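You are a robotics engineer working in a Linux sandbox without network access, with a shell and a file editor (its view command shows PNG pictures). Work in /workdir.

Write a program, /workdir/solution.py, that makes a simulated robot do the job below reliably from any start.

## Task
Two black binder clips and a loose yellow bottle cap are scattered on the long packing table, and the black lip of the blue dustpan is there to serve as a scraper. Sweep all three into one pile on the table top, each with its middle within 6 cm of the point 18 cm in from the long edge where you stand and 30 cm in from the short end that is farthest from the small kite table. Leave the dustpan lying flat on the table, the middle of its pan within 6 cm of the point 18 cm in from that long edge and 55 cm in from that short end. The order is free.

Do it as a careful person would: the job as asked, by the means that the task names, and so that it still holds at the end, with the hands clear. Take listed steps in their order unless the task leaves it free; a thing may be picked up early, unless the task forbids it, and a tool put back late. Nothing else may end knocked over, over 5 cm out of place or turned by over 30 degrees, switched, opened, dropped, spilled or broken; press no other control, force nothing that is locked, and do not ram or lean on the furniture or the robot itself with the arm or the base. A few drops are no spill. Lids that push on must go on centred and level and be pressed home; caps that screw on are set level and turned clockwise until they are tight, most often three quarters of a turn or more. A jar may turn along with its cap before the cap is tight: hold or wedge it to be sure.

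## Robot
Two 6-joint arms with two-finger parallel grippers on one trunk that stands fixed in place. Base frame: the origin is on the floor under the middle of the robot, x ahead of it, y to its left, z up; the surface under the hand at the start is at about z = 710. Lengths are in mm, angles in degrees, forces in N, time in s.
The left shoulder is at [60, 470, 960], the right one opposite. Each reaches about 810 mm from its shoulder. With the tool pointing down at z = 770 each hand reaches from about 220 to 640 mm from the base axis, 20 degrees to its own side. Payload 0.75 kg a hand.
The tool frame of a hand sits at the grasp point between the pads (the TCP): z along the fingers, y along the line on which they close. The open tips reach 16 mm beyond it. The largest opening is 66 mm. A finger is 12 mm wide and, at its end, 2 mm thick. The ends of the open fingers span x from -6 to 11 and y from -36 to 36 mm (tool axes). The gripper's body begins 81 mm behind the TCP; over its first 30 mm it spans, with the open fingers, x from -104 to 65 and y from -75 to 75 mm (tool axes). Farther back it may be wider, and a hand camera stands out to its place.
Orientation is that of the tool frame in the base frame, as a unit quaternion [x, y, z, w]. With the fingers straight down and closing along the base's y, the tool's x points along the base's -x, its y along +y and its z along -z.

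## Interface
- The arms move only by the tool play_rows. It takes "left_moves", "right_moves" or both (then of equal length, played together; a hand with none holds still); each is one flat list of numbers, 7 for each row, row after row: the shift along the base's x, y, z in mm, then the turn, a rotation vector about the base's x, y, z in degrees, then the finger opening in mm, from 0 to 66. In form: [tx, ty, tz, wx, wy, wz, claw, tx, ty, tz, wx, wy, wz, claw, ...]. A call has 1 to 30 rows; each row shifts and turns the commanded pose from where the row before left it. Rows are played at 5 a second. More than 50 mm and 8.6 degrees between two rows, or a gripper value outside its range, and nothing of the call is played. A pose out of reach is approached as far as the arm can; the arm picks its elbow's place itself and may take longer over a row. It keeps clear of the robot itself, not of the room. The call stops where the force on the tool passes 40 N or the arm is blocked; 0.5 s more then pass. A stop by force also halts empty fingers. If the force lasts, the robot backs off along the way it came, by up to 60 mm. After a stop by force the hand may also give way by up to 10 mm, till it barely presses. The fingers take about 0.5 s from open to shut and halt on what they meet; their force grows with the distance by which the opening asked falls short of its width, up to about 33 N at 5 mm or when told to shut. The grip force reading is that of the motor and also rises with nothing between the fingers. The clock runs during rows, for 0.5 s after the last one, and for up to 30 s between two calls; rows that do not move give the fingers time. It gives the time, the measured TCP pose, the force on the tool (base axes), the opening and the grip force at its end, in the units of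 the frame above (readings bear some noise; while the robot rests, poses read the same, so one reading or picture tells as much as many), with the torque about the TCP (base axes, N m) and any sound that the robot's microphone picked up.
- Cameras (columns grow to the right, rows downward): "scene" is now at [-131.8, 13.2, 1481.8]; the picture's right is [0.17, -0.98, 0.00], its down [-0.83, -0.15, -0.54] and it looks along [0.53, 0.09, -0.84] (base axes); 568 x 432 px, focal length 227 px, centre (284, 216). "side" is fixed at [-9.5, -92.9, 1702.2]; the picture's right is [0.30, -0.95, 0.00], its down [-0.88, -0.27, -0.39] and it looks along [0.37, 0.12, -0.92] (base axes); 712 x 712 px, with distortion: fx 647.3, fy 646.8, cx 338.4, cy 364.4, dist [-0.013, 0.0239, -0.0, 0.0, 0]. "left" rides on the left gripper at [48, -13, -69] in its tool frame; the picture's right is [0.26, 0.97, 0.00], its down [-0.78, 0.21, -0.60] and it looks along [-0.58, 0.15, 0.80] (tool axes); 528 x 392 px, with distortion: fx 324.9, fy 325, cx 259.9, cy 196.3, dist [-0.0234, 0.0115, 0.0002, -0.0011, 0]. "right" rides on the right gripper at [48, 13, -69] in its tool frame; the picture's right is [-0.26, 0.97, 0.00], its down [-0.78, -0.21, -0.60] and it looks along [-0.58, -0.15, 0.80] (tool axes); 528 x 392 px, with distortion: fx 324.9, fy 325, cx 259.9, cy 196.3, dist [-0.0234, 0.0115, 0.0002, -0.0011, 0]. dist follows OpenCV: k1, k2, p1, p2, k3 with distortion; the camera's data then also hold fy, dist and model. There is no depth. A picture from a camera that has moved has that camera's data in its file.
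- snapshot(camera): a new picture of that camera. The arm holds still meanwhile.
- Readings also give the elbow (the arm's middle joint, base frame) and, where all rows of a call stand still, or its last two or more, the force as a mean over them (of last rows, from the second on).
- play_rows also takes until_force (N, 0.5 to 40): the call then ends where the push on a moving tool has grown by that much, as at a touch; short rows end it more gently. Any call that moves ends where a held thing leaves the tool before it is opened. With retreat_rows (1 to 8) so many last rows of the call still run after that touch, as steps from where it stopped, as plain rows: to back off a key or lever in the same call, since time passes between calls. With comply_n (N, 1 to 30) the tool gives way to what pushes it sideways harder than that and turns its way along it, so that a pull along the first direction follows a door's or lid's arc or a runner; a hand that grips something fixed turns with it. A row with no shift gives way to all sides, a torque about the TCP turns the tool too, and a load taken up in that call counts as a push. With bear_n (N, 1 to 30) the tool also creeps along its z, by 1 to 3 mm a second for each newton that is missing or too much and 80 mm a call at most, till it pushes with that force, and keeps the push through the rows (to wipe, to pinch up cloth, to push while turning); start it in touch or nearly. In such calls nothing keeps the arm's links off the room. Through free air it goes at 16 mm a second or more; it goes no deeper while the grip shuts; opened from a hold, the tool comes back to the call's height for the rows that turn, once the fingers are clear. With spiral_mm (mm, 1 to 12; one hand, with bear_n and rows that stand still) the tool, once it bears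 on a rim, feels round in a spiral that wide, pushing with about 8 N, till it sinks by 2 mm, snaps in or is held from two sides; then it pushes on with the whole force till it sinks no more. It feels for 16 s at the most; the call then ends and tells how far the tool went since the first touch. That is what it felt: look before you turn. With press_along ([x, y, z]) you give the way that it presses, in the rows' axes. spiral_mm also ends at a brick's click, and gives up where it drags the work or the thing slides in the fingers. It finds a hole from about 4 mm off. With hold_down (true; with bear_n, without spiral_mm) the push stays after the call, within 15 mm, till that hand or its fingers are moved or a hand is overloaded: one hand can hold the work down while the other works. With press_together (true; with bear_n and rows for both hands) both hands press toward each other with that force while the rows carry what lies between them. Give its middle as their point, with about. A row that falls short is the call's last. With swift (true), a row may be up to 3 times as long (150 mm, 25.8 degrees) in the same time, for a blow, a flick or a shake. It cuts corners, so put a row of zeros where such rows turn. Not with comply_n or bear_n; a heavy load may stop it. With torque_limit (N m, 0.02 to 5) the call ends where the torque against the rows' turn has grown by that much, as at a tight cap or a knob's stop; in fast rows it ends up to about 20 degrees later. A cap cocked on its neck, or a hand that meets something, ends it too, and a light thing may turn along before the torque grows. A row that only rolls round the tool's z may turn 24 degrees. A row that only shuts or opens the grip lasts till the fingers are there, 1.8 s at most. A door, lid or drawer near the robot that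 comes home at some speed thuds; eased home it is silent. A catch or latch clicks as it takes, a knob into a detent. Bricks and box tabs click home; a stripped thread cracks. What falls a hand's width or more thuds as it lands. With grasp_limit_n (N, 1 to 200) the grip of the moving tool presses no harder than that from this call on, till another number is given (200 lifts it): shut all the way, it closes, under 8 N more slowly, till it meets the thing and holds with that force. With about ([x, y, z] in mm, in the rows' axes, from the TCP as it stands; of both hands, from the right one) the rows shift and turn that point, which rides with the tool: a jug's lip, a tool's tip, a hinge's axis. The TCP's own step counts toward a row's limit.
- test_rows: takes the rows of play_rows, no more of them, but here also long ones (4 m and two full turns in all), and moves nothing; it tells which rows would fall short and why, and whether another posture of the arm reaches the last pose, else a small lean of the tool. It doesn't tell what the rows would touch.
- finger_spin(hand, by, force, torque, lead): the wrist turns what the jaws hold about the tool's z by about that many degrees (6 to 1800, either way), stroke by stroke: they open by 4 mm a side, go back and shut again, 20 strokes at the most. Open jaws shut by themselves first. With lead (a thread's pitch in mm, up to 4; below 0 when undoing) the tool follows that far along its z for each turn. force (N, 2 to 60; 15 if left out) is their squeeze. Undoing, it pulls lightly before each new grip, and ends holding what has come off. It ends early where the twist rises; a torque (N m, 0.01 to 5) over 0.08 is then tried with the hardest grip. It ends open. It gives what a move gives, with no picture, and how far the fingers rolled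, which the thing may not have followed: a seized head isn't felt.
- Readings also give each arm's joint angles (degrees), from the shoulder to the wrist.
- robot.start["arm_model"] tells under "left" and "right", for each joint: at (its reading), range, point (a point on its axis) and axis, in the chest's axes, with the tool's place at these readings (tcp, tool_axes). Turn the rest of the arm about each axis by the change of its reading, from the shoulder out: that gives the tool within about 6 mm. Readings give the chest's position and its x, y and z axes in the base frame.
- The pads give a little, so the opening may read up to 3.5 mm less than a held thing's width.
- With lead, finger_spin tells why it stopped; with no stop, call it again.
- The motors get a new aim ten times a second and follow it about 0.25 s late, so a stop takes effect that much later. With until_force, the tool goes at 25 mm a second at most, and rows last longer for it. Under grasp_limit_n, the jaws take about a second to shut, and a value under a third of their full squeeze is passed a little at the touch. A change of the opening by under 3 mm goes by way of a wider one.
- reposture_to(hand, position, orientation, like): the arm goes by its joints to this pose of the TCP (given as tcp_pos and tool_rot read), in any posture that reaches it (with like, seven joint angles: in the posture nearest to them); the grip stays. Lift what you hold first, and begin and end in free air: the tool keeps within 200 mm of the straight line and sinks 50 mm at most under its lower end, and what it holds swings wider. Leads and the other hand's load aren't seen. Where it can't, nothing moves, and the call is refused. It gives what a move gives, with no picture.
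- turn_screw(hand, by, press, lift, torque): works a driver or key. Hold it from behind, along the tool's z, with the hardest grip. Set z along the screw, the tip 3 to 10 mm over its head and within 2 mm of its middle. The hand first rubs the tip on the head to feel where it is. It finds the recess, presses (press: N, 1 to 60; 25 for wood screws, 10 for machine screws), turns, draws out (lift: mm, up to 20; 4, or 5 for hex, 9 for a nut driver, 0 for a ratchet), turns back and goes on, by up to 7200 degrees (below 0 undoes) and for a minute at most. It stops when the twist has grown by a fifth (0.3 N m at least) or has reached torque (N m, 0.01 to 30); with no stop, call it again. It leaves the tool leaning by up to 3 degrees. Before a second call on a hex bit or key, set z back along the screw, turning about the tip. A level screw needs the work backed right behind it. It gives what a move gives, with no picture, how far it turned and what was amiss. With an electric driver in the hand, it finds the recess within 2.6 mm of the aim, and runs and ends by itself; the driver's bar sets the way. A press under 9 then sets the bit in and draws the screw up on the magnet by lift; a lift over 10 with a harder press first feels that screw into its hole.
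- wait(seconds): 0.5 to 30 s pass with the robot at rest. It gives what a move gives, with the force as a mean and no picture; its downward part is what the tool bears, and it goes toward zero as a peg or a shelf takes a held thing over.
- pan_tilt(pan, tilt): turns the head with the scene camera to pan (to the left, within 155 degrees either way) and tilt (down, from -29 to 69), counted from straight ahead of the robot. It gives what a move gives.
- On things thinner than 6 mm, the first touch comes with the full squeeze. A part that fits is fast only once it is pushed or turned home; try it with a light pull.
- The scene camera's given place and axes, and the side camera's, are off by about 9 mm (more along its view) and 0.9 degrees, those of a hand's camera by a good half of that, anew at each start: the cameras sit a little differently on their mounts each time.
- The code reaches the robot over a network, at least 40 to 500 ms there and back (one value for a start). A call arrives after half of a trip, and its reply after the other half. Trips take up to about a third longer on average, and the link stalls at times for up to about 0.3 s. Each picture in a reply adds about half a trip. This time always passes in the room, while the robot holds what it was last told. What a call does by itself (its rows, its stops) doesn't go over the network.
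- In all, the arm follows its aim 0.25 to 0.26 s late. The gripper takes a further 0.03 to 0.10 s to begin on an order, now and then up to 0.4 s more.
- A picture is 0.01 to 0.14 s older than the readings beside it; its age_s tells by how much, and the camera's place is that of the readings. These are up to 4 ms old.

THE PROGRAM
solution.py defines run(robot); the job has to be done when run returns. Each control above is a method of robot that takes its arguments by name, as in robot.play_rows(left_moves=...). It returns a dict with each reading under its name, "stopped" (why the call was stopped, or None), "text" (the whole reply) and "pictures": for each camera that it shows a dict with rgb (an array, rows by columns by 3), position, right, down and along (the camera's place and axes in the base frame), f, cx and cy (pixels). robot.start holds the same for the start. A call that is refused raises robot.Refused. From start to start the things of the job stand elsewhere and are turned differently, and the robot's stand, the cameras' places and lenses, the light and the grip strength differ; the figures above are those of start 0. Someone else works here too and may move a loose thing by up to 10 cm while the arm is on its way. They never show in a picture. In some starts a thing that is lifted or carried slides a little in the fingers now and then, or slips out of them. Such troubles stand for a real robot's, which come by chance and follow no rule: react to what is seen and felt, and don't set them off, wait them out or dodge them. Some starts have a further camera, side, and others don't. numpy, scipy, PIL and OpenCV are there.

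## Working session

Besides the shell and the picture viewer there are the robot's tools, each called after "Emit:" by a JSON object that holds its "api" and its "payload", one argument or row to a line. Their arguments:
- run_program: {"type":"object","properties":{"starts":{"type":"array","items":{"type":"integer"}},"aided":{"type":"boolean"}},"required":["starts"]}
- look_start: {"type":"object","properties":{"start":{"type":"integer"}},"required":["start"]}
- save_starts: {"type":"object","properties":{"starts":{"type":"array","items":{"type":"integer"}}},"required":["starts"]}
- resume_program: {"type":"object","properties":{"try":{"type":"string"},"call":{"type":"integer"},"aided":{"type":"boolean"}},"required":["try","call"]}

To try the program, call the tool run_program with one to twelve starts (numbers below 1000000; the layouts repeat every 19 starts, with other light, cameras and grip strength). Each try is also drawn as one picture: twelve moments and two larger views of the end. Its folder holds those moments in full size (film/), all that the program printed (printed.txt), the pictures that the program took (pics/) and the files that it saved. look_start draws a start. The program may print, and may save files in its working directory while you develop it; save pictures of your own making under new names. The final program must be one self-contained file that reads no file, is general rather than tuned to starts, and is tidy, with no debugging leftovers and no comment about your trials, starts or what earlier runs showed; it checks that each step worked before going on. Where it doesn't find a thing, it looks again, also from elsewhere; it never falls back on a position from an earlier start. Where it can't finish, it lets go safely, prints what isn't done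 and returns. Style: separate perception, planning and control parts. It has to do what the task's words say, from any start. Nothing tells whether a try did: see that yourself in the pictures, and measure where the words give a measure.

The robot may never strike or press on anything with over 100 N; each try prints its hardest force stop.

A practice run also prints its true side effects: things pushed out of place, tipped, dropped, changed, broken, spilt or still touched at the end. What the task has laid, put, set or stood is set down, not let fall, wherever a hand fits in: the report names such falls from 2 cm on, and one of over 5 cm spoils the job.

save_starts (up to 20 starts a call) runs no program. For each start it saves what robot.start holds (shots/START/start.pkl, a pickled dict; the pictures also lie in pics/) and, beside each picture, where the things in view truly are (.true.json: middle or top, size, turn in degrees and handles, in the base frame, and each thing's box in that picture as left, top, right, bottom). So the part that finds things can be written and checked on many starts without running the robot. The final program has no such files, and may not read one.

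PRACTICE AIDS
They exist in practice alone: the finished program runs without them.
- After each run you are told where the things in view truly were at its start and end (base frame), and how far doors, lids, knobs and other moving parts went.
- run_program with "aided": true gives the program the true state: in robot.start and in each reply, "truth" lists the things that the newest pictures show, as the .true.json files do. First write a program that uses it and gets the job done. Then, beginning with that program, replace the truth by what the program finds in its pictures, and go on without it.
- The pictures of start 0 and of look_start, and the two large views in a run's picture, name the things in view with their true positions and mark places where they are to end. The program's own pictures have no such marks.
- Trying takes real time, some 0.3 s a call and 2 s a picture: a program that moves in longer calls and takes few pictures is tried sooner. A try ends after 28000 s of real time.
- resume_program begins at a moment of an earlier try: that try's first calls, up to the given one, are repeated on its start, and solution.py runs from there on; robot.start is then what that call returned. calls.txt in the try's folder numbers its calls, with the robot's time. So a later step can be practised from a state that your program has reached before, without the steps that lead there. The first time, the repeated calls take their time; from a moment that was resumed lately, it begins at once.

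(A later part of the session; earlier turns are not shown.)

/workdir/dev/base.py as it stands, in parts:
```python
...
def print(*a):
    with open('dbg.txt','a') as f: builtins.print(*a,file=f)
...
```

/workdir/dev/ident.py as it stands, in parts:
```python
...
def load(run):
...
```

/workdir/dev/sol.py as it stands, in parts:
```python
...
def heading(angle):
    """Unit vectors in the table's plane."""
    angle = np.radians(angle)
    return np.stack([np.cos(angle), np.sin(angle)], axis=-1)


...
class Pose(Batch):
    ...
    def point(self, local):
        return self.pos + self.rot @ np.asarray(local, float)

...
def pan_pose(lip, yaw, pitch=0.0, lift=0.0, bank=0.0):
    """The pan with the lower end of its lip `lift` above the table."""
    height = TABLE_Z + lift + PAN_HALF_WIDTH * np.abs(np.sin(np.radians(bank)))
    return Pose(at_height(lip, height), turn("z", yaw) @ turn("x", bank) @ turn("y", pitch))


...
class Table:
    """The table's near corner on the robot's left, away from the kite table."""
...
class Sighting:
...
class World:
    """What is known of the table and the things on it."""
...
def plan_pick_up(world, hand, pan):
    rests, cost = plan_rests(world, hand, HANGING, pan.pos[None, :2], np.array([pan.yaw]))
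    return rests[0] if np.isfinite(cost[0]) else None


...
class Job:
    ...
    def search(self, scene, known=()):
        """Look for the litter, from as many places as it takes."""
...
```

View /workdir/pics/a.png

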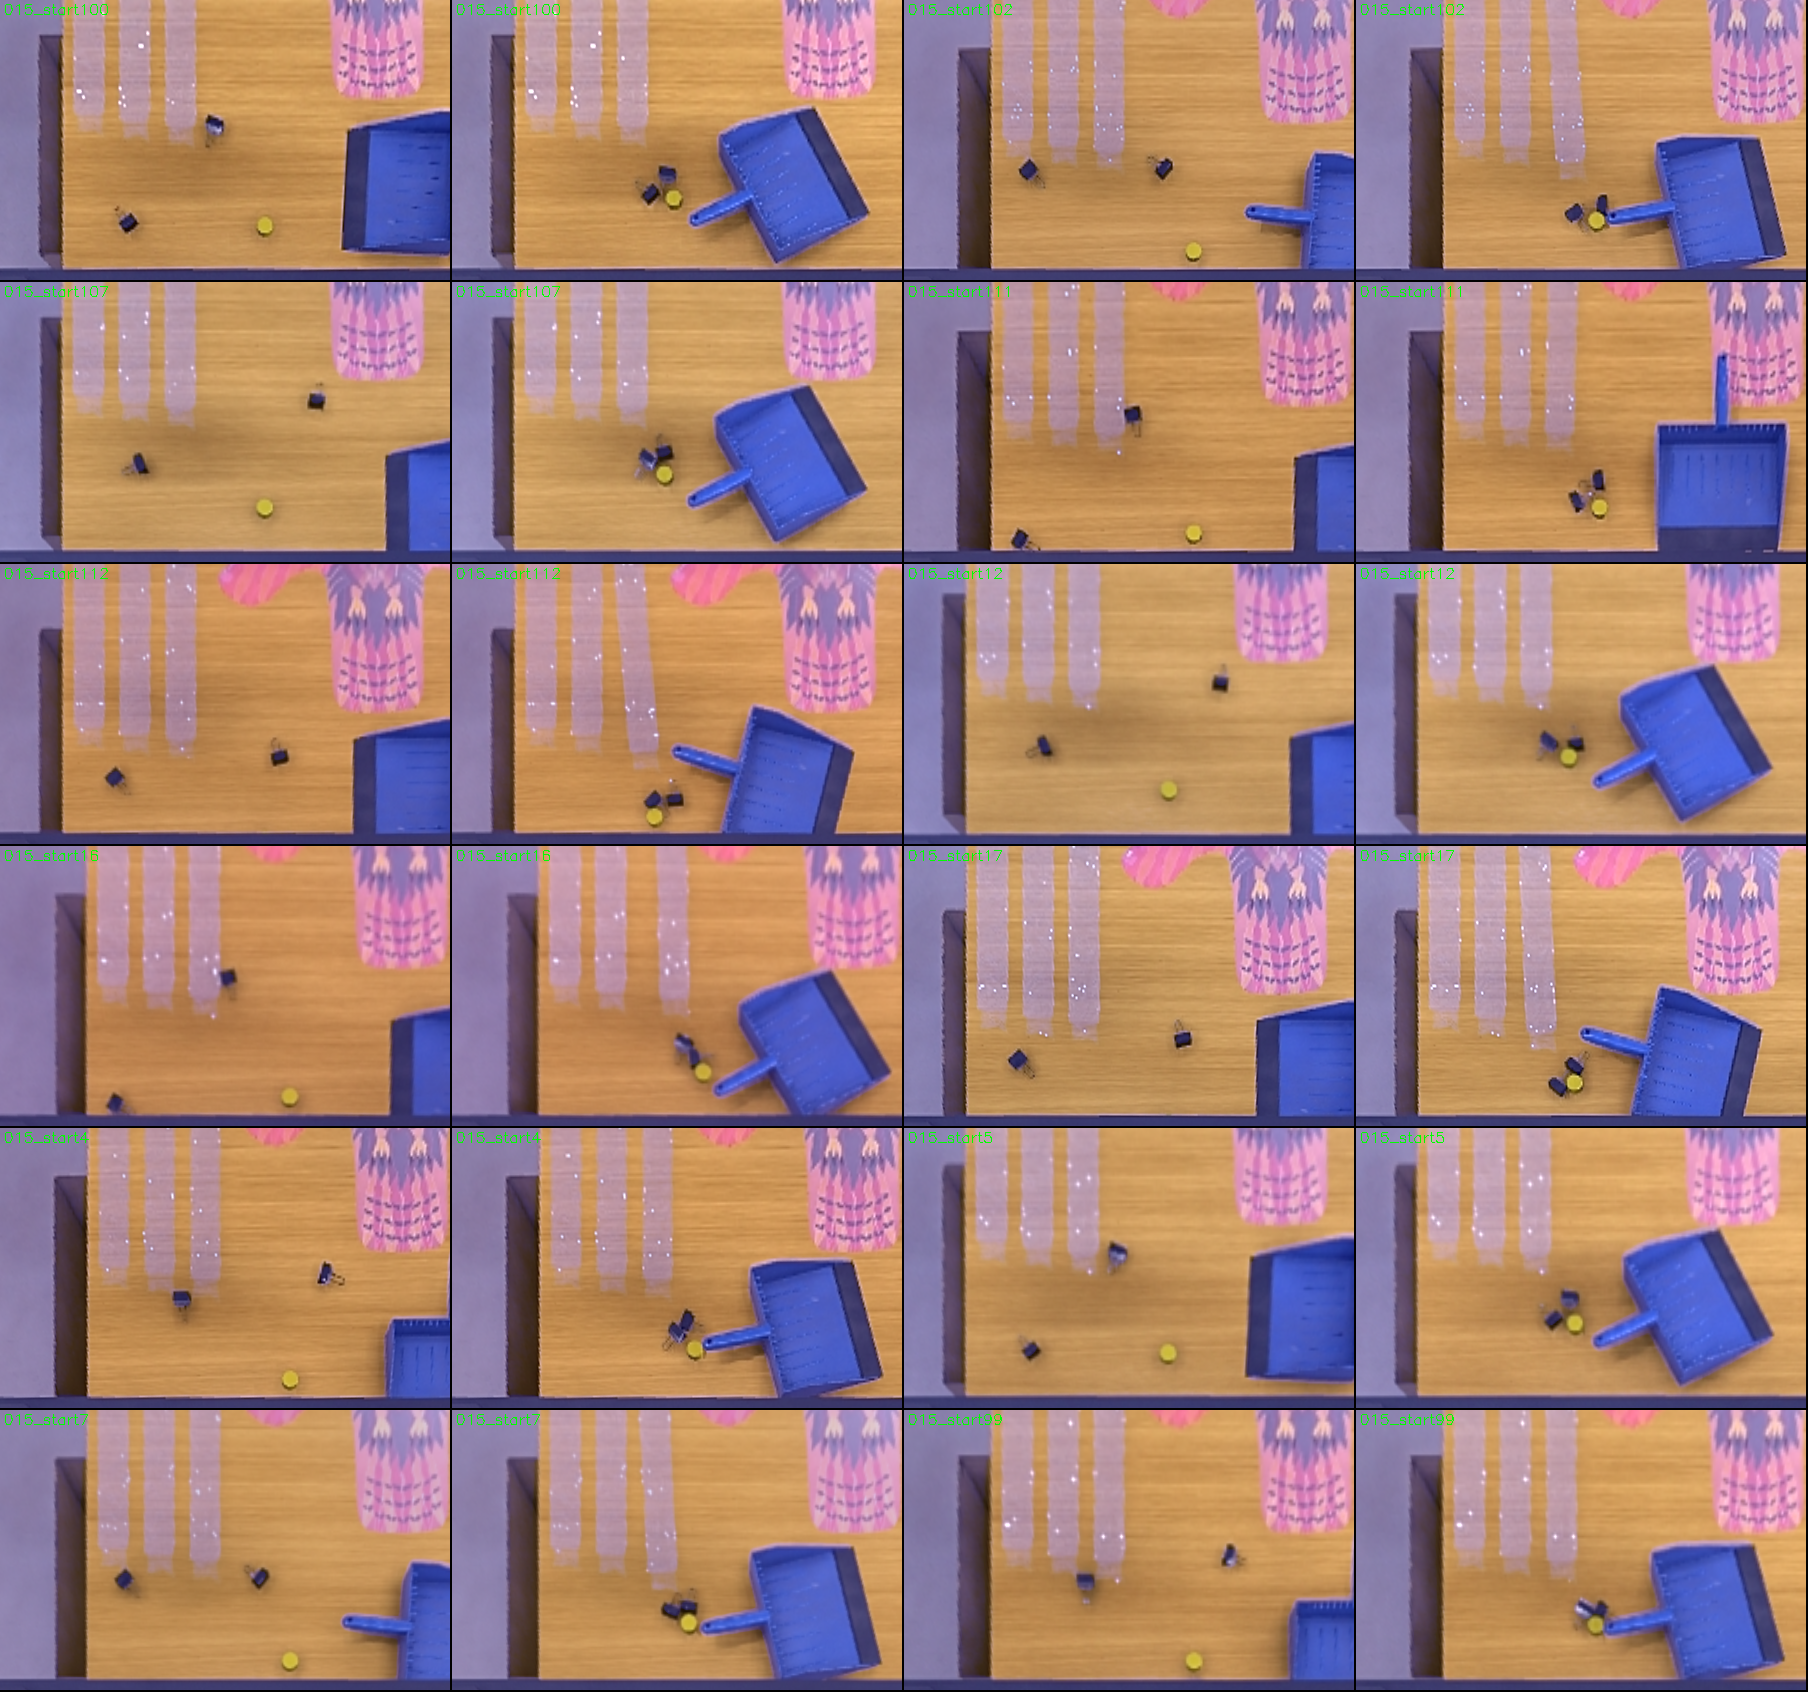

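```bash
cd /workdir/runs && for r in 015_start5 015_start107 015_start4; do echo == $r; grep -v '^ *[0-9]* *[0-9.]*     [lr] ' $r/dbg.txt | cut -c1-190; done
```

```text
== 015_start5
  5   9.0 TABLE pile (401.2,140.5) yaw 0.33
  6   9.0 SEEN cap(323,30):135 clip(327,300):176 clip(524,131):123
  6   9.0 PICK right lean 8 slide 0 pan lip (402,-130) yaw 87.7 true (400,-130) 87.7
  9  17.4   over (0.3,-0.7,-1.3) (-1.3,1.6,-0.2)
 17  28.6   hold (3.5,-1.1,-5.9) (-0.1,-1.4,-0.6) hinge 40.8
 17  28.6 SEEN cap(323,30):135 clip(327,300):176 clip(524,131):123
 17  28.6 LAY right lip (403,-228) yaw -90 lean -15 slide (0)
 19  40.2   hold (-3.8,-3.9,2.6) (-0.0,-2.5,-1.0) hinge 42.4
 26  55.9 SEEN cap(323,30):135 clip(327,300):176 clip(524,130):123
 26  55.9 PICK left lean 24 slide 0 pan lip (406,-215) yaw -89.3 true (406,-220) -89.0
 29  62.2   over (-1.0,3.6,-3.4) (0.8,-1.6,-2.7)
 35  71.5 PRINT Trying again: the left arm stopped: stopped in row 11 (left hand): the held thing left the tool; the commanded pose is now the measured one
 39  77.3 SEEN cap(324,30):135 clip(327,300):176 clip(524,131):122
 39  77.3 PICK left lean 24 slide 0 pan lip (405,-218) yaw -90.1 true (403,-223) -90.3
 42  83.5   over (-0.6,3.6,-2.9) (0.8,-1.6,-2.6)
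 50  93.7   hold (-1.4,-8.1,2.6) (-0.0,-2.6,-0.1) hinge 40.3
 52  95.3   hold (-2.7,1.0,3.7) (0.0,1.4,0.0) hinge 39.9
 52  95.3 SEEN cap(323,29):135 clip(327,300):176 clip(524,131):122
 52  95.3 SWEEP left drag (299,363)->(385,176) yaw 114 pitch 47 skew 0 bank 0 score 172 exp (323,29) (396,151) (524,131)
 55 105.7   hold (-3.8,5.7,2.5) (0.6,-1.2,0.7) hinge 39.7
 62 116.8   hold (-3.7,0.9,-1.3) (0.3,-0.7,0.6) hinge 41.4
 64 118.8   hold (6.0,-0.7,-0.8) (-0.3,0.7,-0.0) hinge 41.2
 64 118.8 SEEN cap(323,30):134 clip(392,158):19 clip(524,132):122
 64 118.8 SWEEP left drag (295,-10)->(372,99) yaw -125 pitch 39 skew 0 bank 0 score 154 exp (390,124) (392,158) (524,132)
 67 130.4   hold (1.4,-3.4,-2.3) (2.4,3.5,-0.9) hinge 38.5
 74 141.0   hold (-1.5,-0.0,1.2) (-0.1,-0.1,0.4) hinge 38.8
 76 143.2   hold (-6.3,-1.1,3.8) (-1.0,-1.4,-0.8) hinge 39.7
 76 143.2 SEEN cap(391,126):17 clip(393,157):18 clip(524,131):123
 76 143.2 SWEEP left drag (601,185)->(449,197) yaw -4 pitch 39 skew 0 bank -5 score 42 exp (391,126) (393,157) (413,140)
 78 149.8   hold (1.5,-4.3,3.7) (-2.9,-0.0,2.5) hinge 43.7
 85 160.1   hold (-4.4,-1.2,6.0) (-0.6,0.1,-0.9) hinge 38.6
 87 161.7   hold (-0.5,4.4,0.9) (-1.5,0.1,0.5) hinge 42.5
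 87 161.7 SEEN cap(383,120):27 clip(432,130):32 clip(390,161):23
 87 161.7 LAY left lip (462,-212) yaw -60 lean 24 slide (0)
 89 165.0   hold (0.1,-2.7,1.7) (0.5,-0.9,-0.6) hinge 46.5
 96 176.4 SEEN cap(383,120):27 clip(389,160):23 clip(433,129):33
 96 176.4 PRINT The clips and the cap are in the pile, and the dustpan lies at its place.
 96 176.4 END l(378,119) b(400,173) b(417,132) pan middle (11,-8)
== 015_start107
  5   9.7 TABLE pile (402.3,139.4) yaw 0.10
  6   9.7 SEEN cap(322,29):136 clip(532,-73):248 clip(407,275):135
  6   9.7 PICK right lean 8 slide 35 pan lip (315,-213) yaw 90.2 true (312,-214) 90.6
  9  15.1   over (-0.2,0.6,-0.9) (-1.4,1.3,4.1)
 16  27.3   hold (-0.7,1.2,-6.5) (0.0,-1.2,-0.0) hinge 44.5
 16  27.3 SEEN cap(323,29):136 clip(532,-73):248 clip(407,275):135
 16  27.3 SWEEP right push (488,-161)->(358,85) yaw 117 pitch 31 skew 0 bank 0 score 171 exp (300,72) (422,137) (407,275)
 18  30.6   hold (1.4,-2.9,-4.5) (0.8,-1.5,1.0) hinge 40.2
 25  44.0   hold (1.1,-4.5,1.8) (0.0,0.0,-2.3) hinge 33.8
 25  44.0 SEEN cap(301,73):121 clip(430,134):27 clip(407,275):135
 25  44.0 LAY right lip (537,-170) yaw -30 lean 8 slide (0)
 27  51.7   hold (-0.0,-0.7,3.5) (-2.3,1.3,0.0) hinge 38.3
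 34  66.5 SEEN cap(301,74):120 clip(430,134):27 clip(407,275):135
 34  66.5 PICK left lean 24 slide 0 pan lip (536,-165) yaw -29.3 true (539,-164) -29.1
 37  71.7   over (-1.5,0.6,-1.7) (-0.2,-0.4,2.9)
 43  82.2 PRINT Trying again: the left arm stopped: stopped in row 8 (left hand): the held thing left the tool; the commanded pose is now the measured one
 47  89.1 SEEN cap(301,74):120 clip(430,134):27 clip(407,275):135
 47  89.1 PICK left lean 24 slide 0 pan lip (537,-166) yaw -29.5 true (540,-165) -29.3
 50  94.1   over (-1.4,1.3,-2.3) (-0.2,-0.5,2.8)
 57 105.0   hold (-4.1,-6.8,0.7) (1.5,-0.9,1.7) hinge 82.1
 57 105.0 SEEN cap(301,73):121 clip(429,133):27 clip(407,275):135
 57 105.0 LAY left lip (403,-229) yaw -90 lean 8 slide (0)
 59 113.6   hold (-8.9,10.3,-12.9) (-0.0,1.0,-2.0) hinge 59.3
 60 116.4     TEXT 0, 16.2, 16.2, 81.8, -40.3] | left_elbow: [240.6, 237.9, 1037.4] | left hand out of reach, approached as far as the arm can: row 7 (row 7: the arm is stretched; short by 4
 66 127.2 SEEN cap(301,74):120 clip(407,274):135 clip(430,133):27
 66 127.2 PICK left lean 24 slide 0 pan lip (416,-225) yaw -89.7 true (415,-228) -90.0
 69 135.8   over (-1.4,3.7,-3.7) (-0.1,0.8,2.6)
 77 147.9   hold (-2.7,-5.1,3.0) (0.0,-1.3,0.3) hinge 44.1
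 77 147.9 SEEN cap(301,73):121 clip(429,133):27 clip(407,275):135
 77 147.9 SWEEP left drag (259,46)->(360,112) yaw -146 pitch 39 skew 0 bank 0 score 166 exp (386,128) (429,133) (407,275)
 79 151.5   hold (1.4,1.3,0.9) (1.4,0.9,-0.3) hinge 42.8
 86 162.7   hold (0.2,0.5,2.9) (0.2,0.2,0.6) hinge 34.6
 88 165.2   hold (-5.4,-3.6,2.0) (-2.7,-1.8,-3.2) hinge 35.5
 88 165.2 SEEN cap(388,132):15 clip(429,133):27 clip(409,276):136
 88 165.2 SWEEP left drag (353,352)->(345,185) yaw 87 pitch 39 skew 0 bank 0 score 150 exp (388,132) (429,133) (403,151)
 91 175.4   hold (2.1,-5.3,-1.1) (-0.1,-2.8,2.4) hinge 32.4
 98 187.8   hold (1.4,1.3,0.1) (0.0,0.2,-0.3) hinge 26.8
100 190.1   hold (-3.4,-2.5,2.5) (-0.0,-0.2,-0.4) hinge 28.8
100 190.1 SEEN cap(388,132):15 clip(428,133):26 clip(417,163):27
100 190.1 LAY left lip (462,-213) yaw -60 lean 16 slide (0)
102 196.6   hold (1.9,6.0,-2.1) (-0.0,0.1,1.7) hinge 47.2
109 210.8 SEEN cap(389,133):14 clip(428,133):26 clip(418,162):27
109 210.8 PRINT The clips and the cap are in the pile, and the dustpan lies at its place.
109 210.8 END l(385,134) b(406,175) b(446,138) pan middle (6,0)
== 015_start4
  5   9.0 TABLE pile (356.5,88.0) yaw 0.28
  6   9.0 SEEN cap(272,-21):138 clip(481,-90):217 clip(432,192):128
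  6   9.0 PICK right lean 0 slide 70 pan lip (150,-336) yaw -179.3 true (151,-339) -179.0
  9  15.8   over (0.1,2.8,-0.7) (-4.3,-1.6,3.0)
 16  27.4   hold (0.5,-0.2,-21.7) (2.4,0.0,1.9) hinge 50.1
 16  27.4 SEEN cap(272,-21):138 clip(481,-90):217 clip(432,192):128
 16  27.4 SWEEP right push (460,-196)->(314,6) yaw 136 pitch 47 skew 11 bank 0 score 170 exp (269,-18) (351,69) (432,192)
 18  31.1   hold (-5.1,-4.3,-9.8) (0.2,-0.2,-3.6) hinge 60.1
 18  31.1 PRINT Trying again: the dustpan has slid in the fingers
 20  32.8   hold (-4.2,2.6,3.0) (0.4,-0.4,-0.9) hinge 59.7
 20  32.8 SEEN cap(272,-21):138 clip(480,-91):217 clip(432,192):128
 20  32.8 LAY right lip (356,-308) yaw -75 lean 24 slide (0)
 23  45.6   hold (6.5,10.9,5.4) (0.1,-0.4,-0.2) hinge 73.3
 30  60.3 SEEN cap(271,-21):138 clip(432,192):128 clip(480,-89):215
 30  60.3 PICK left lean 24 slide 0 pan lip (372,-318) yaw -74.2 true (375,-322) -73.9
 33  68.6   over (-3.0,-0.6,-1.5) (-1.6,-0.5,3.0)
 40  78.1   hold (-4.9,-5.7,7.2) (0.3,-1.2,-0.5) hinge 41.7
 42  81.1   hold (-4.7,0.7,0.6) (0.2,-0.8,-0.5) hinge 40.5
 42  81.1 SEEN cap(272,-21):138 clip(434,193):130 clip(480,-87):213
 42  81.1 SWEEP left drag (266,-86)->(350,22) yaw -127 pitch 31 skew 0 bank 0 score 140 exp (344,72) (434,193) (480,-87)
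 44  87.8   hold (4.8,-0.9,-10.4) (0.4,0.5,0.3) hinge 41.5
 51  98.3   hold (1.8,1.6,-1.5) (0.2,0.2,0.5) hinge 40.6
 53 100.6   hold (0.3,1.2,-2.0) (-0.0,-0.2,-0.5) hinge 40.8
 53 100.6 SEEN cap(344,78):16 clip(432,192):128 clip(479,-87):214
 53 100.6 SWEEP left push (500,226)->(457,36) yaw -113 pitch 47 skew -11 bank 5 score -136 exp (341,70) (391,48) (479,-87)
 55 106.7   hold (-6.7,-0.8,4.7) (-0.6,-1.4,-0.3) hinge 40.0
 62 117.2   hold (3.3,-0.2,-2.8) (0.4,0.6,-0.8) hinge 31.5
 62 117.2 SEEN cap(334,63):33 clip(380,52):43 clip(480,-87):214
 62 117.2 SWEEP left drag (397,-19)->(380,52) yaw -76 pitch 39 skew 0 bank 0 score 108 exp (332,73) (373,82) (480,-87)
 64 119.7   hold (-4.4,-4.6,2.4) (-0.3,1.2,1.2) hinge 33.8
 71 129.6   hold (0.5,-0.9,1.4) (0.1,-0.3,0.3) hinge 42.9
 73 131.3   hold (-0.5,3.3,-1.4) (0.0,-0.0,-0.5) hinge 41.8
 73 131.3 SEEN cap(331,72):29 clip(479,-87):214 clip(379,87):22
 73 131.3 SWEEP left drag (519,-154)->(394,55) yaw -59 pitch 31 skew 0 bank 0 score 163 exp (331,72) (376,86) (379,88)
 75 134.5   hold (-1.1,-1.7,3.1) (-0.3,0.5,0.4) hinge 43.1
 82 146.2   hold (-0.8,-2.6,1.5) (0.2,-0.4,0.5) hinge 45.3
 84 148.1   hold (-4.1,3.9,0.2) (0.3,-0.5,0.6) hinge 44.7
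 84 148.1 SEEN cap(331,72):29 clip(367,105):20 clip(389,87):32
 84 148.1 LAY left lip (388,-276) yaw -75 lean 24 slide (0)
 86 151.4   hold (4.6,-4.0,-0.9) (-0.3,1.2,-0.6) hinge 45.6
 93 162.9 SEEN cap(332,72):29 clip(367,105):20 clip(388,88):31
 93 162.9 PRINT The clips and the cap are in the pile, and the dustpan lies at its place.
 93 162.9 END l(330,74) b(354,120) b(382,76) pan middle (9,4)
```

```bash
cd /workdir/runs && for r in 015_start17 015_start111 015_start112; do echo == $r; grep -v '^ *[0-9]* *[0-9.]*     [lr] ' $r/dbg.txt | grep -v '   hold (\|  over (' | cut -c1-170; done
```

```text
== 015_start17
  5   9.2 TABLE pile (307.3,138.6) yaw 0.17
  7   9.2 SEEN clip(386,1):158 clip(345,327):192 cap(214,20):150
  7   9.2 PICK right lean 8 slide 35 pan lip (312,-146) yaw 89.8 true (310,-146) 90.0
 13  22.0 PRINT Trying again: the dustpan is not where it was seen
 16  25.0 SEEN clip(386,1):158 clip(346,327):192 cap(214,20):150
 16  25.0 PICK right lean 8 slide 35 pan lip (322,-198) yaw 89.3 true (320,-200) 89.7
 27  43.5 SEEN clip(386,1):158 clip(345,327):192 cap(214,19):151
 27  43.5 SWEEP right push (413,-52)->(326,118) yaw 106 pitch 31 skew -11 bank 0 score 152 exp (326,135) (345,327) (214,19)
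 39  63.5 SEEN clip(325,131):18 clip(345,327):192 cap(213,21):150
 39  63.5 LAY right lip (340,-261) yaw -90 lean 8 slide (0)
 50  94.9 SEEN clip(324,131):18 clip(346,327):192 cap(213,21):150
 50  94.9 PICK left lean 24 slide 0 pan lip (346,-254) yaw -90.9 true (343,-257) -91.3
 64 117.3 SEEN clip(324,131):18 clip(345,327):192
 73 128.5 SEEN clip(324,131):18 clip(346,327):192
 73 128.5 SWEEP left drag (414,392)->(388,172) yaw 83 pitch 39 skew 0 bank 5 score 100 exp (324,131) (324,148)
 85 151.0 SEEN clip(331,154):28 clip(317,98):41 cap(214,32):141
 85 151.0 SWEEP left drag (227,-64)->(331,31) yaw -137 pitch 31 skew 0 bank 0 score 229 exp (331,154) (318,99) (304,114)
 97 175.3 SEEN cap(317,113):27 clip(337,98):50 clip(334,156):31
 97 175.3 SWEEP left drag (392,43)->(367,120) yaw -71 pitch 47 skew 0 bank 0 score 102 exp (311,130) (325,134) (334,156)
108 190.9 SEEN cap(311,116):23 clip(335,116):35 clip(334,172):43
108 190.9 SWEEP left push (384,202)->(321,164) yaw -149 pitch 47 skew 0 bank 0 score 105 exp (311,116) (332,115) (308,156)
117 204.4 SEEN cap(305,113):26 clip(326,103):39 clip(301,162):23
117 204.4 SWEEP left drag (343,27)->(327,99) yaw -98 pitch 39 skew -21 bank 0 score 84 exp (306,134) (323,131) (301,162)
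128 219.9 SEEN cap(303,136):5 clip(328,130):22 clip(296,174):36
128 219.9 LAY left lip (342,-161) yaw -105 lean 16 slide (0)
137 239.4 SEEN cap(303,136):4 clip(296,173):36 clip(328,130):22
137 239.4 PICK left lean 16 slide 0 pan lip (355,-162) yaw -104.3 true (354,-164) -104.4
149 256.4 SEEN cap(303,136):4 clip(328,130):22 clip(296,172):35
149 256.4 SWEEP left push (361,225)->(355,159) yaw -95 pitch 47 skew 0 bank 5 score 62 exp (303,136) (328,130) (294,149)
158 269.5 SEEN cap(302,121):18 clip(332,122):30 clip(292,153):20
158 269.5 LAY left lip (278,-225) yaw -105 lean 24 slide (70)
167 287.5 SEEN cap(302,121):18 clip(332,121):30 clip(292,152):20
167 287.5 PRINT The clips and the cap are in the pile, and the dustpan lies at its place.
167 287.5 END l(298,122) b(305,146) b(345,112) pan middle (13,-1)
== 015_start111
  5   9.0 TABLE pile (354.1,87.9) yaw 0.36
  6   9.0 SEEN cap(272,-20):135 clip(507,100):153 clip(259,324):254
  6   9.0 PICK right lean 8 slide 35 pan lip (309,-221) yaw 89.6 true (310,-223) 89.7
 12  22.6 PRINT Trying again: the dustpan is not where it was seen
 14  25.2 SEEN cap(272,-21):135 clip(507,100):153 clip(259,324):254
 14  25.2 PICK right lean 8 slide 0 pan lip (361,-147) yaw 91.2 true (363,-148) 91.0
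 24  44.2 SEEN cap(272,-20):135 clip(507,100):153 clip(259,323):253
 24  44.2 LAY right lip (356,-280) yaw -90 lean 8 slide (0)
 34  74.3 SEEN cap(272,-20):135 clip(507,100):153 clip(259,324):254
 34  74.3 PICK left lean 24 slide 0 pan lip (356,-273) yaw -90.5 true (357,-276) -90.3
 46  92.8 SEEN cap(272,-21):136 clip(507,100):152 clip(259,323):253
 46  92.8 SWEEP left drag (307,417)->(414,154) yaw 111 pitch 47 skew 0 bank 5 score 192 exp (272,-21) (507,100) (350,99)
 57 116.1 SEEN cap(272,-21):135 clip(507,101):152 clip(360,113):25
 57 116.1 SWEEP left drag (267,-86)->(348,22) yaw -127 pitch 31 skew 0 bank 0 score 139 exp (342,72) (507,101) (360,113)
 69 140.1 SEEN cap(344,73):17 clip(359,112):25 clip(507,101):153
 69 140.1 SWEEP left push (453,164)->(445,77) yaw -95 pitch 47 skew 0 bank 0 score -62 exp (344,70) (355,69) (503,56)
 78 152.2 SEEN cap(330,50):45 clip(357,67):20 clip(502,56):150
 78 152.2 SWEEP left drag (557,-26)->(374,-16) yaw -13 pitch 39 skew -11 bank 5 score 101 exp (330,50) (357,67) (363,71)
 89 169.8 SEEN cap(293,52):71 clip(372,63):30 clip(315,72):42
 89 169.8 SWEEP left drag (250,26)->(310,62) yaw -149 pitch 39 skew 0 bank 0 score 141 exp (337,78) (372,63) (334,83)
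100 186.1 SEEN cap(337,85):16 clip(402,66):52 clip(352,113):25
100 186.1 LAY left lip (386,-276) yaw -75 lean 24 slide (0)
109 203.9 SEEN cap(338,85):16 clip(402,65):52 clip(351,112):24
109 203.9 PICK right lean 8 slide 0 pan lip (390,-270) yaw -75.1 true (393,-274) -74.9
120 222.0 SEEN cap(338,85):16 clip(402,65):52 clip(351,112):24
120 222.0 SWEEP right drag (474,-29)->(392,-13) yaw 0 pitch 39 skew 11 bank 0 score 74 exp (338,85) (362,71) (351,112)
131 236.0 SEEN cap(330,83):24 clip(365,81):12 clip(334,125):41
131 236.0 SWEEP right drag (380,202)->(393,131) yaw 89 pitch 31 skew -11 bank 5 score 53 exp (330,83) (365,81) (338,95)
142 250.9 SEEN cap(324,72):34 clip(373,52):40 clip(338,97):18
142 250.9 SWEEP right push (380,-6)->(372,64) yaw 96 pitch 39 skew 0 bank 0 score 104 exp (323,75) (370,80) (338,97)
151 260.9 SEEN cap(323,71):35 clip(375,73):25 clip(334,115):33
151 260.9 LAY right lip (238,-162) yaw -180 lean 8 slide (0)
160 277.0 SEEN cap(323,71):35 clip(375,73):25 clip(334,116):34
160 277.0 PRINT The clips and the cap are in the pile, and the dustpan lies at its place.
160 277.0 END l(321,72) b(342,104) b(375,89) pan middle (2,-1)
== 015_start112
  5   9.2 TABLE pile (308.7,137.7) yaw 0.30
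  7   9.2 SEEN clip(386,-1):158 clip(347,326):191 cap(215,19):151
  7   9.2 PICK right lean 8 slide 35 pan lip (310,-147) yaw 89.9 true (310,-146) 90.0
  9  17.6 PRINT Trying again: the dustpan is not where it was seen
 12  20.1 SEEN clip(386,-1):158 clip(346,326):192 cap(214,20):151
 12  20.1 PICK right lean 8 slide 35 pan lip (312,-70) yaw 89.6 true (311,-68) 90.0
 23  38.6 SEEN clip(386,-1):158 clip(346,326):191 cap(214,19):151
 23  38.6 SWEEP right push (412,-53)->(327,117) yaw 105 pitch 39 skew -11 bank 0 score 156 exp (328,134) (346,326) (214,19)
 35  57.3 SEEN clip(326,132):18 clip(346,326):191 cap(214,18):152
 35  57.3 LAY right lip (342,-262) yaw -90 lean 8 slide (0)
 46  89.5 SEEN clip(326,132):18 clip(346,326):192 cap(215,19):151
 46  89.5 PICK left lean 24 slide 0 pan lip (339,-254) yaw -91.1 true (339,-256) -91.0
 54 103.3 PRINT Trying again: the dustpan left the fingers
 59 109.5 SEEN clip(326,132):18 clip(346,326):191 cap(215,17):152
 59 109.5 PICK left lean 24 slide 0 pan lip (344,-255) yaw -91.4 true (343,-257) -91.3
 73 131.1 SEEN clip(326,132):18 clip(347,326):191
 79 137.4 SEEN clip(326,132):18 clip(346,326):191
 79 137.4 SWEEP left drag (414,391)->(389,171) yaw 83 pitch 39 skew 0 bank 5 score 100 exp (326,132) (326,147)
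 91 159.9 SEEN clip(320,96):43 clip(334,152):29 cap(214,29):143
 91 159.9 SWEEP left drag (227,-67)->(333,30) yaw -137 pitch 31 skew 0 bank 0 score 234 exp (321,96) (334,152) (305,113)
103 183.5 SEEN cap(316,111):27 clip(335,95):50 clip(336,154):31
103 183.5 SWEEP left drag (387,33)->(367,111) yaw -75 pitch 39 skew 0 bank 0 score 105 exp (312,128) (326,132) (336,154)
114 198.7 SEEN cap(305,130):8 clip(340,190):60 clip(330,137):21
114 198.7 SWEEP left drag (418,243)->(393,156) yaw 73 pitch 39 skew 0 bank 5 score 76 exp (305,130) (326,143) (330,137)
125 216.4 SEEN cap(303,130):10 clip(318,98):40 clip(326,154):23
125 216.4 SWEEP left drag (346,15)->(352,86) yaw -105 pitch 39 skew -11 bank 0 score 88 exp (303,132) (322,127) (326,154)
127 223.7 PRINT Trying again: the dustpan has slid in the fingers
131 227.8 SEEN cap(302,129):10 clip(325,153):22 clip(318,97):41
131 227.8 LAY left lip (508,-107) yaw -30 lean 0 slide (0)
140 245.7 SEEN cap(302,130):9 clip(325,153):22 clip(318,98):41
140 245.7 PICK right lean 8 slide 0 pan lip (506,-105) yaw -29.8 true (509,-104) -29.9
150 263.3 SEEN cap(302,129):10 clip(325,153):22 clip(318,97):41
150 263.3 SWEEP right push (331,40)->(315,110) yaw 102 pitch 39 skew 0 bank 0 score 99 exp (302,129) (325,153) (311,126)
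159 278.7 SEEN cap(289,152):24 clip(307,127):10 clip(325,184):49
159 278.7 LAY right lip (342,-262) yaw -90 lean 8 slide (0)
169 306.2 SEEN cap(289,152):24 clip(307,127):11 clip(325,184):49
169 306.2 PICK left lean 24 slide 0 pan lip (341,-254) yaw -91.2 true (340,-255) -91.3
179 320.8 SEEN cap(288,152):24 clip(307,126):11 clip(325,184):49
179 320.8 SWEEP left push (358,237)->(314,166) yaw -142 pitch 47 skew -21 bank 0 score 87 exp (288,152) (307,126) (303,154)
188 334.6 SEEN cap(271,152):40 clip(302,113):25 clip(301,154):17
188 334.6 LAY left lip (279,-226) yaw -105 lean 24 slide (70)
197 351.9 SEEN cap(271,152):40 clip(301,153):17 clip(302,114):24
197 351.9 PRINT The clips and the cap are in the pile, and the dustpan lies at its place.
197 351.9 END l(266,154) b(290,147) b(319,116) pan middle (6,10)
```

Emit:
{"api": "run_program", "payload": {
  "starts": [1900,1901,1902,1903,1906,1908,1909,1910,1911,1913,1914,1918]
}}

```text
start 1900: the program ran to its end; ended at 130 s after 82 calls; force stops 0; side effects: none; picture: runs/016_start1900/film.png
truly, at the start (base frame, mm): binder clip middle [359.0, 332.0, 718.0], turned 10.0 degrees; packing table front top [350.0, -310.0, 710.0], turned -90.0 degrees; binder clip middle [484.0, 26.0, 718.0], turned 141.0 degrees; lid middle [320.0, 30.0, 717.0], turned -90.0 degrees; dustpan middle [370.0, -261.0, 742.0], turned 4.0 degrees
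truly, at the end (base frame, mm): binder clip middle [377.0, 165.0, 718.0], turned 7.0 degrees; packing table front top [350.0, -310.0, 710.0], turned -90.0 degrees; binder clip middle [411.0, 105.0, 718.0], turned 165.0 degrees; lid middle [383.0, 123.0, 717.0], turned -75.0 degrees; dustpan middle [390.0, -71.0, 742.0], turned -61.0 degrees
The clips and the cap are in the pile, and the dustpan lies at its place.

start 1901: the program ran to its end; ended at 172 s after 157 calls; force stops 0; side effects: none; picture: runs/016_start1901/film.png
truly, at the start (base frame, mm): binder clip middle [241.0, 77.0, 718.0], turned -7.0 degrees; packing table front top [300.0, -410.0, 710.0], turned -90.0 degrees; binder clip middle [473.0, -76.0, 718.0], turned -43.0 degrees; lid middle [270.0, -70.0, 717.0], turned -90.0 degrees; dustpan middle [405.0, -322.0, 742.0], turned -88.0 degrees
truly, at the end (base frame, mm): binder clip middle [241.0, 77.0, 718.0], turned -7.0 degrees; packing table front top [300.0, -410.0, 710.0], turned -90.0 degrees; binder clip middle [376.0, 41.0, 718.0], turned -49.0 degrees; lid middle [337.0, 23.0, 717.0], turned -101.0 degrees; dustpan middle [388.0, -107.0, 742.0], turned -45.0 degrees
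an is not seen lying on the table
Trying again: the dustpan is not seen lying on the table
Trying again: the dustpan is not seen lying on the table
Trying again: the dustpan is not seen lying on the table
Trying again: the dustpan is not seen lying on the table
Trying again: the dustpan is not seen lying on the table
Trying again: the dustpan is not seen lying on the table
Trying again: the dustpan is not seen lying on the table
Trying again: the dustpan is not seen lying on the table
Trying again: the dustpan is not seen lying on the table
Trying again: the dustpan is not seen lying on the table
Trying again: the dustpan is not seen lying on the table
Trying again: the dustpan is not seen lying on the table
Trying again: the dustpan is not seen lying on the table
Trying again: the dustpan is not seen lying on the table
Trying again: the dustpan is not seen lying on the table
Trying again: the dustpan is not seen lying on the table
Trying again: the dustpan is not seen lying on the table
Trying again: the dustpan is not seen lying on the table
Trying again: the dustpan is not seen lying on the table
Trying again: the dustpan is not seen lying on the table
Trying again: the dustpan is not seen lying on the table
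Trying again: the dustpan is not seen lying on the table
Trying again: the dustpan is not seen lying on the table
Trying again: the dustpan is not seen lying on the table
Trying again: the dustpan is not seen lying on the table
Trying again: the dustpan is not seen lying on the table
Trying again: the dustpan is not seen lying on the table
Trying again: the dustpan is not seen lying on the table
Trying again: the dustpan is not seen lying on the table
Trying again: the dustpan is not seen lying on the table
Trying again: the dustpan is not seen lying on the table
Trying again: the dustpan is not seen lying on the table
Trying again: the dustpan is not seen lying on the table
Trying again: the dustpan is not seen lying on the table
Trying again: the dustpan is not seen lying on the table
Trying again: the dustpan is not seen lying on the table
Trying again: the dustpan is not seen lying on the table
Trying again: the dustpan is not seen lying on the table
Stopping, as too many attempts were needed.
While stopping, the dustpan is not seen lying on the table.
While stopping, the dustpan is not seen lying on the table.
While stopping, the dustpan is not seen lying on the table.
Not done: a clip is not in the pile; the dustpan does not lie at its place.

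start 1902: the program ran to its end; ended at 155 s after 88 calls; force stops 0; side effects: none; picture: runs/016_start1902/film.png
truly, at the start (base frame, mm): binder clip middle [337.0, 146.0, 718.0], turned 130.0 degrees; packing table front top [350.0, -410.0, 710.0], turned -90.0 degrees; binder clip middle [545.0, -66.0, 718.0], turned -131.0 degrees; lid middle [320.0, -70.0, 717.0], turned -90.0 degrees; dustpan middle [316.0, -332.0, 742.0], turned 86.0 degrees
truly, at the end (base frame, mm): binder clip middle [405.0, 55.0, 718.0], turned 83.0 degrees; packing table front top [350.0, -410.0, 710.0], turned -90.0 degrees; binder clip middle [442.0, 22.0, 718.0], turned -79.0 degrees; lid middle [399.0, 25.0, 717.0], turned -78.0 degrees; dustpan middle [437.0, 201.0, 742.0], turned 172.0 degrees
Stopping, as no stroke is left and there is no room for the dustpan.
Not done: the dustpan does not lie at its place.

start 1903: the program ran to its end; ended at 181 s after 90 calls; force stops 0; side effects: none; picture: runs/016_start1903/film.png
truly, at the start (base frame, mm): binder clip middle [442.0, 338.0, 718.0], turned 169.0 degrees; packing table front top [350.0, -310.0, 710.0], turned -90.0 degrees; binder clip middle [524.0, -85.0, 718.0], turned 110.0 degrees; lid middle [320.0, 30.0, 717.0], turned -90.0 degrees; dustpan middle [333.0, -236.0, 742.0], turned -86.0 degrees
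truly, at the end (base frame, mm): binder clip middle [396.0, 148.0, 718.0], turned 167.0 degrees; packing table front top [350.0, -310.0, 710.0], turned -90.0 degrees; binder clip middle [410.0, 119.0, 718.0], turned 141.0 degrees; lid middle [371.0, 138.0, 717.0], turned -102.0 degrees; dustpan middle [392.0, -74.0, 742.0], turned -60.0 degrees
The clips and the cap are in the pile, and the dustpan lies at its place.

start 1906: the program ran to its end; ended at 140 s after 89 calls; force stops 0; side effects: none; picture: runs/016_start1906/film.png
truly, at the start (base frame, mm): binder clip middle [314.0, 371.0, 718.0], turned 152.0 degrees; packing table front top [350.0, -210.0, 710.0], turned -90.0 degrees; binder clip middle [545.0, 71.0, 718.0], turned 111.0 degrees; lid middle [320.0, 130.0, 717.0], turned -90.0 degrees; dustpan middle [365.0, -252.0, 742.0], turned 0.0 degrees
truly, at the end (base frame, mm): binder clip middle [391.0, 256.0, 718.0], turned 135.0 degrees; packing table front top [350.0, -210.0, 710.0], turned -90.0 degrees; binder clip middle [414.0, 208.0, 718.0], turned 172.0 degrees; lid middle [367.0, 221.0, 717.0], turned -76.0 degrees; dustpan middle [382.0, 35.0, 742.0], turned -62.0 degrees
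The clips and the cap are in the pile, and the dustpan lies at its place.

start 1908: the program ran to its end; ended at 276 s after 162 calls; force stops 0; side effects: none; picture: runs/016_start1908/film.png
truly, at the start (base frame, mm): binder clip middle [335.0, 329.0, 718.0], turned -160.0 degrees; packing table front top [350.0, -360.0, 710.0], turned -90.0 degrees; binder clip middle [551.0, -63.0, 718.0], turned 34.0 degrees; lid middle [320.0, -20.0, 717.0], turned -90.0 degrees; dustpan middle [401.0, -321.0, 742.0], turned -4.0 degrees
truly, at the end (base frame, mm): binder clip middle [435.0, 91.0, 718.0], turned -151.0 degrees; packing table front top [350.0, -360.0, 710.0], turned -90.0 degrees; binder clip middle [404.0, 87.0, 718.0], turned 8.0 degrees; lid middle [373.0, 86.0, 717.0], turned -69.0 degrees; dustpan middle [384.0, -111.0, 742.0], turned -61.0 degrees
The clips and the cap are in the pile, and the dustpan lies at its place.

start 1909: the program ran to its end; ended at 508 s after 231 calls; force stops 1, the hardest at 40 N; side effects: none; picture: runs/016_start1909/film.png
truly, at the start (base frame, mm): binder clip middle [251.0, 206.0, 718.0], turned 111.0 degrees; packing table front top [350.0, -360.0, 710.0], turned -90.0 degrees; binder clip middle [527.0, -92.0, 718.0], turned -167.0 degrees; lid middle [320.0, -20.0, 717.0], turned -90.0 degrees; dustpan middle [339.0, -379.0, 742.0], turned 87.0 degrees
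truly, at the end (base frame, mm): binder clip middle [391.0, 111.0, 718.0], turned 126.0 degrees; packing table front top [350.0, -360.0, 710.0], turned -90.0 degrees; binder clip middle [419.0, 81.0, 718.0], turned 137.0 degrees; lid middle [385.0, 78.0, 717.0], turned -97.0 degrees; dustpan middle [388.0, -119.0, 742.0], turned -60.0 degrees
Trying again: the right arm stopped: stopped in row 14 (right hand): the force on the tool passed its limit at 40 N (the readings are from after the stop); the commanded pose is now the measured one
Trying again: the dustpan is not under the hand
Trying again: the dustpan is not under the hand
Trying again: the dustpan is not under the hand
Trying again: the dustpan is not under the hand
Trying again: the dustpan is not under the hand
Trying again: the dustpan is not under the hand
Trying again: the dustpan is not under the hand
Trying again: the dustpan is not under the hand
Trying again: the dustpan is not under the hand
Trying again: the dustpan is not under the hand
Trying again: the dustpan is not under the hand
Trying again: the dustpan is not under the hand
Trying again: the dustpan is not under the hand
Trying again: the dustpan is not under the hand
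Trying again: the dustpan is not under the hand
Trying again: the dustpan is not under the hand
Trying again: the dustpan is not under the hand
Trying again: the dustpan is not under the hand
Trying again: the dustpan is not under the hand
Trying again: the dustpan is not under the hand
Trying again: the dustpan is not under the hand
Trying again: the dustpan is not under the hand
Trying again: the dustpan is not under the hand
Trying again: the dustpan is not under the hand
Trying again: the dustpan is not under the hand
Trying again: the dustpan is not under the hand
Trying again: the dustpan is not under the hand
Trying again: the dustpan is not under the hand
Trying again: the dustpan is not under the hand
Trying again: the dustpan is not under the hand
The clips and the cap are in the pile, and the dustpan lies at its place.

start 1910: the program ran to its end; ended at 160 s after 76 calls; force stops 0; side effects: none; picture: runs/016_start1910/film.png
truly, at the start (base frame, mm): binder clip middle [369.0, 190.0, 718.0], turned 43.0 degrees; packing table front top [300.0, -360.0, 710.0], turned -90.0 degrees; binder clip middle [456.0, -19.0, 718.0], turned 33.0 degrees; lid middle [270.0, -20.0, 717.0], turned -90.0 degrees; dustpan middle [332.0, -244.0, 742.0], turned -93.0 degrees
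truly, at the end (base frame, mm): binder clip middle [339.0, 116.0, 718.0], turned 52.0 degrees; packing table front top [300.0, -360.0, 710.0], turned -90.0 degrees; binder clip middle [354.0, 75.0, 718.0], turned 53.0 degrees; lid middle [323.0, 70.0, 717.0], turned -103.0 degrees; dustpan middle [351.0, -113.0, 742.0], turned -76.0 degrees
The clips and the cap are in the pile, and the dustpan lies at its place.

start 1911: the program ran to its end; ended at 165 s after 90 calls; force stops 0; side effects: none; picture: runs/016_start1911/film.png
truly, at the start (base frame, mm): binder clip middle [442.0, 304.0, 718.0], turned -114.0 degrees; packing table front top [350.0, -360.0, 710.0], turned -90.0 degrees; binder clip middle [511.0, 4.0, 718.0], turned -143.0 degrees; lid middle [320.0, -20.0, 717.0], turned -90.0 degrees; dustpan middle [410.0, -368.0, 742.0], turned 90.0 degrees
truly, at the end (base frame, mm): binder clip middle [426.0, 123.0, 718.0], turned -63.0 degrees; packing table front top [350.0, -360.0, 710.0], turned -90.0 degrees; binder clip middle [420.0, 72.0, 718.0], turned -158.0 degrees; lid middle [379.0, 89.0, 717.0], turned -81.0 degrees; dustpan middle [383.0, -93.0, 742.0], turned -61.0 degrees
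Trying again: the left arm stopped: stopped in row 9 (left hand): the held thing left the tool; the commanded pose is now the measured one
The clips and the cap are in the pile, and the dustpan lies at its place.

start 1913: the program ran to its end; ended at 178 s after 80 calls; force stops 0; side effects: none; picture: runs/016_start1913/film.png
truly, at the start (base frame, mm): binder clip middle [328.0, 354.0, 718.0], turned -65.0 degrees; packing table front top [350.0, -310.0, 710.0], turned -90.0 degrees; binder clip middle [520.0, 10.0, 718.0], turned 152.0 degrees; lid middle [320.0, 30.0, 717.0], turned -90.0 degrees; dustpan middle [328.0, -326.0, 742.0], turned 89.0 degrees
truly, at the end (base frame, mm): binder clip middle [408.0, 172.0, 718.0], turned -42.0 degrees; packing table front top [350.0, -310.0, 710.0], turned -90.0 degrees; binder clip middle [417.0, 122.0, 718.0], turned 161.0 degrees; lid middle [387.0, 127.0, 717.0], turned -82.0 degrees; dustpan middle [383.0, -66.0, 742.0], turned -60.0 degrees
The clips and the cap are in the pile, and the dustpan lies at its place.

start 1914: the program ran to its end; ended at 185 s after 104 calls; force stops 0; side effects: dustpan was dropped, not set down; picture: runs/016_start1914/film.png
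truly, at the start (base frame, mm): binder clip middle [291.0, 272.0, 718.0], turned -4.0 degrees; packing table front top [350.0, -410.0, 710.0], turned -90.0 degrees; binder clip middle [538.0, -103.0, 718.0], turned 72.0 degrees; lid middle [320.0, -70.0, 717.0], turned -90.0 degrees; dustpan middle [402.0, -348.0, 742.0], turned 2.0 degrees
truly, at the end (base frame, mm): binder clip middle [388.0, 68.0, 718.0], turned 72.0 degrees; packing table front top [350.0, -410.0, 710.0], turned -90.0 degrees; binder clip middle [411.0, 22.0, 718.0], turned 41.0 degrees; lid middle [373.0, 32.0, 717.0], turned -87.0 degrees; dustpan middle [458.0, 28.0, 756.0], turned 95.0 degrees
Stopping, as no stroke is left and there is no room for the dustpan.
Not done: not all three things were found; the dustpan does not lie at its place.

start 1918: the program ran to its end; ended at 185 s after 81 calls; force stops 0; side effects: none; picture: runs/016_start1918/film.png
truly, at the start (base frame, mm): binder clip middle [287.0, 258.0, 718.0], turned 78.0 degrees; packing table front top [350.0, -310.0, 710.0], turned -90.0 degrees; binder clip middle [515.0, 29.0, 718.0], turned -5.0 degrees; lid middle [320.0, 30.0, 717.0], turned -90.0 degrees; dustpan middle [403.0, -266.0, 742.0], turned -177.0 degrees
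truly, at the end (base frame, mm): binder clip middle [375.0, 163.0, 718.0], turned 97.0 degrees; packing table front top [350.0, -310.0, 710.0], turned -90.0 degrees; binder clip middle [420.0, 130.0, 718.0], turned 35.0 degrees; lid middle [391.0, 128.0, 717.0], turned -86.0 degrees; dustpan middle [390.0, -72.0, 742.0], turned -61.0 degrees
The clips and the cap are in the pile, and the dustpan lies at its place.
```

```bash
cd /workdir/dev && cat > moved.py <<'E'
from sol import *
import pickle
W=pickle.load(open('worlds.pkl','rb'))
for k,(tb,c,L,lip,yaw) in enumerate(W):
    w=World(Table(*tb),c,[Sighting(*l) for l in L]); out=[]
    for d in (60,100):
        s=''
        for a in range(0,360,20):
            pan=pan_pose(lip+d*heading(a),yaw)
            r=[h for h in ('right','left') if plan_pick_up(w,h,pan)]
            ch=r[0][0] if r else 'X'
            s+= '.' if ch=='r' else ch
        out.append(s)
    print(k,'edge',tb[0][0],'centre',np.round(pan_pose(lip,yaw).point([-171,0,0])[:2]),round(yaw),*out)
E
python moved.py; grep -h -A2 'not where it was seen' ../runs/01[2-6]*/dbg.txt | grep PICK | wc -l
python - <<'E'
import glob,re,numpy as np
for f in sorted(glob.glob('/workdir/runs/01[2-6]*/dbg.txt')):
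    L=open(f).read().split('\n'); last=None; flag=False
    for l in L:
        m=re.search(r'PICK (\w+).*pan lip \((-?\d+),(-?\d+)\) yaw (\S+)',l)
        if 'dustpan is not where' in l: flag=True
        if m:
            cur=np.array([float(x) for x in m.groups()[1:]])
            if flag and last is not None and np.hypot(*(cur-last)[:2])>8: print(f[14:-8],m.group(1),last,cur-last)
            last=cur; flag=False
E
```

```text
0 edge 220.0 centre [ 368. -259.] 4 ......XXXXXXX..... .....XXXXXXXXX....
1 edge 170.0 centre [ 404. -316.] -88 .................. ..................
2 edge 220.0 centre [ 316. -333.] 86 ........XXX....... .......XXXXX......
3 edge 220.0 centre [ 333. -232.] -86 .................. .......XXXXX......
4 edge 170.0 centre [ 321. -333.] -180 ......XXXXXXXXX... ......XXXXXXXXXXX.
5 edge 220.0 centre [ 392. -301.] 88 .................. ..................
6 edge 220.0 centre [ 362. -250.] 0 .....XXXXXXXXX.... .....XXXXXXXXX....
7 edge 170.0 centre [ 313. -282.] -93 ........XXX....... .......XXXXX......
8 edge 220.0 centre [ 399. -318.] -3 .......XXXXX...... ......XXXXXXX.....
9 edge 220.0 centre [ 338. -379.] 86 .................. ........XXX.......
10 edge 170.0 centre [ 333. -240.] -93 .................. .......XXXXX......
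11 edge 220.0 centre [ 410. -367.] 90 .................. ..................
12 edge 220.0 centre [ 314. -384.] 90 .................. .......XXXXX......
13 edge 220.0 centre [ 329. -325.] 89 .................. .......XXXXX......
14 edge 220.0 centre [ 402. -345.] 3 ........XXX....... ......XXXXXXX.....
15 edge 270.0 centre [ 436. -207.] 1 .................. ........XXX.......
16 edge 170.0 centre [ 308. -392.] 90 ........XXX....... .......XXXXX......
17 edge 120.0 centre [ 309. -318.] 90 ........XXX....... .......XXXXX......
18 edge 220.0 centre [ 402. -264.] -177 .................. .........X........
141
013_start12 right [ 314. -215.   90.] [ 48.  -36.   -3.1]
014_start16 right [ 311.  -221.    89.5] [47.  59.  -0.9]
015_start111 right [ 309.  -221.    89.6] [52.  74.   1.6]
015_start112 right [ 310.  -147.    89.9] [ 2.  77.  -0.3]
015_start17 right [ 312.  -146.    89.8] [ 10.  -52.   -0.5]
```

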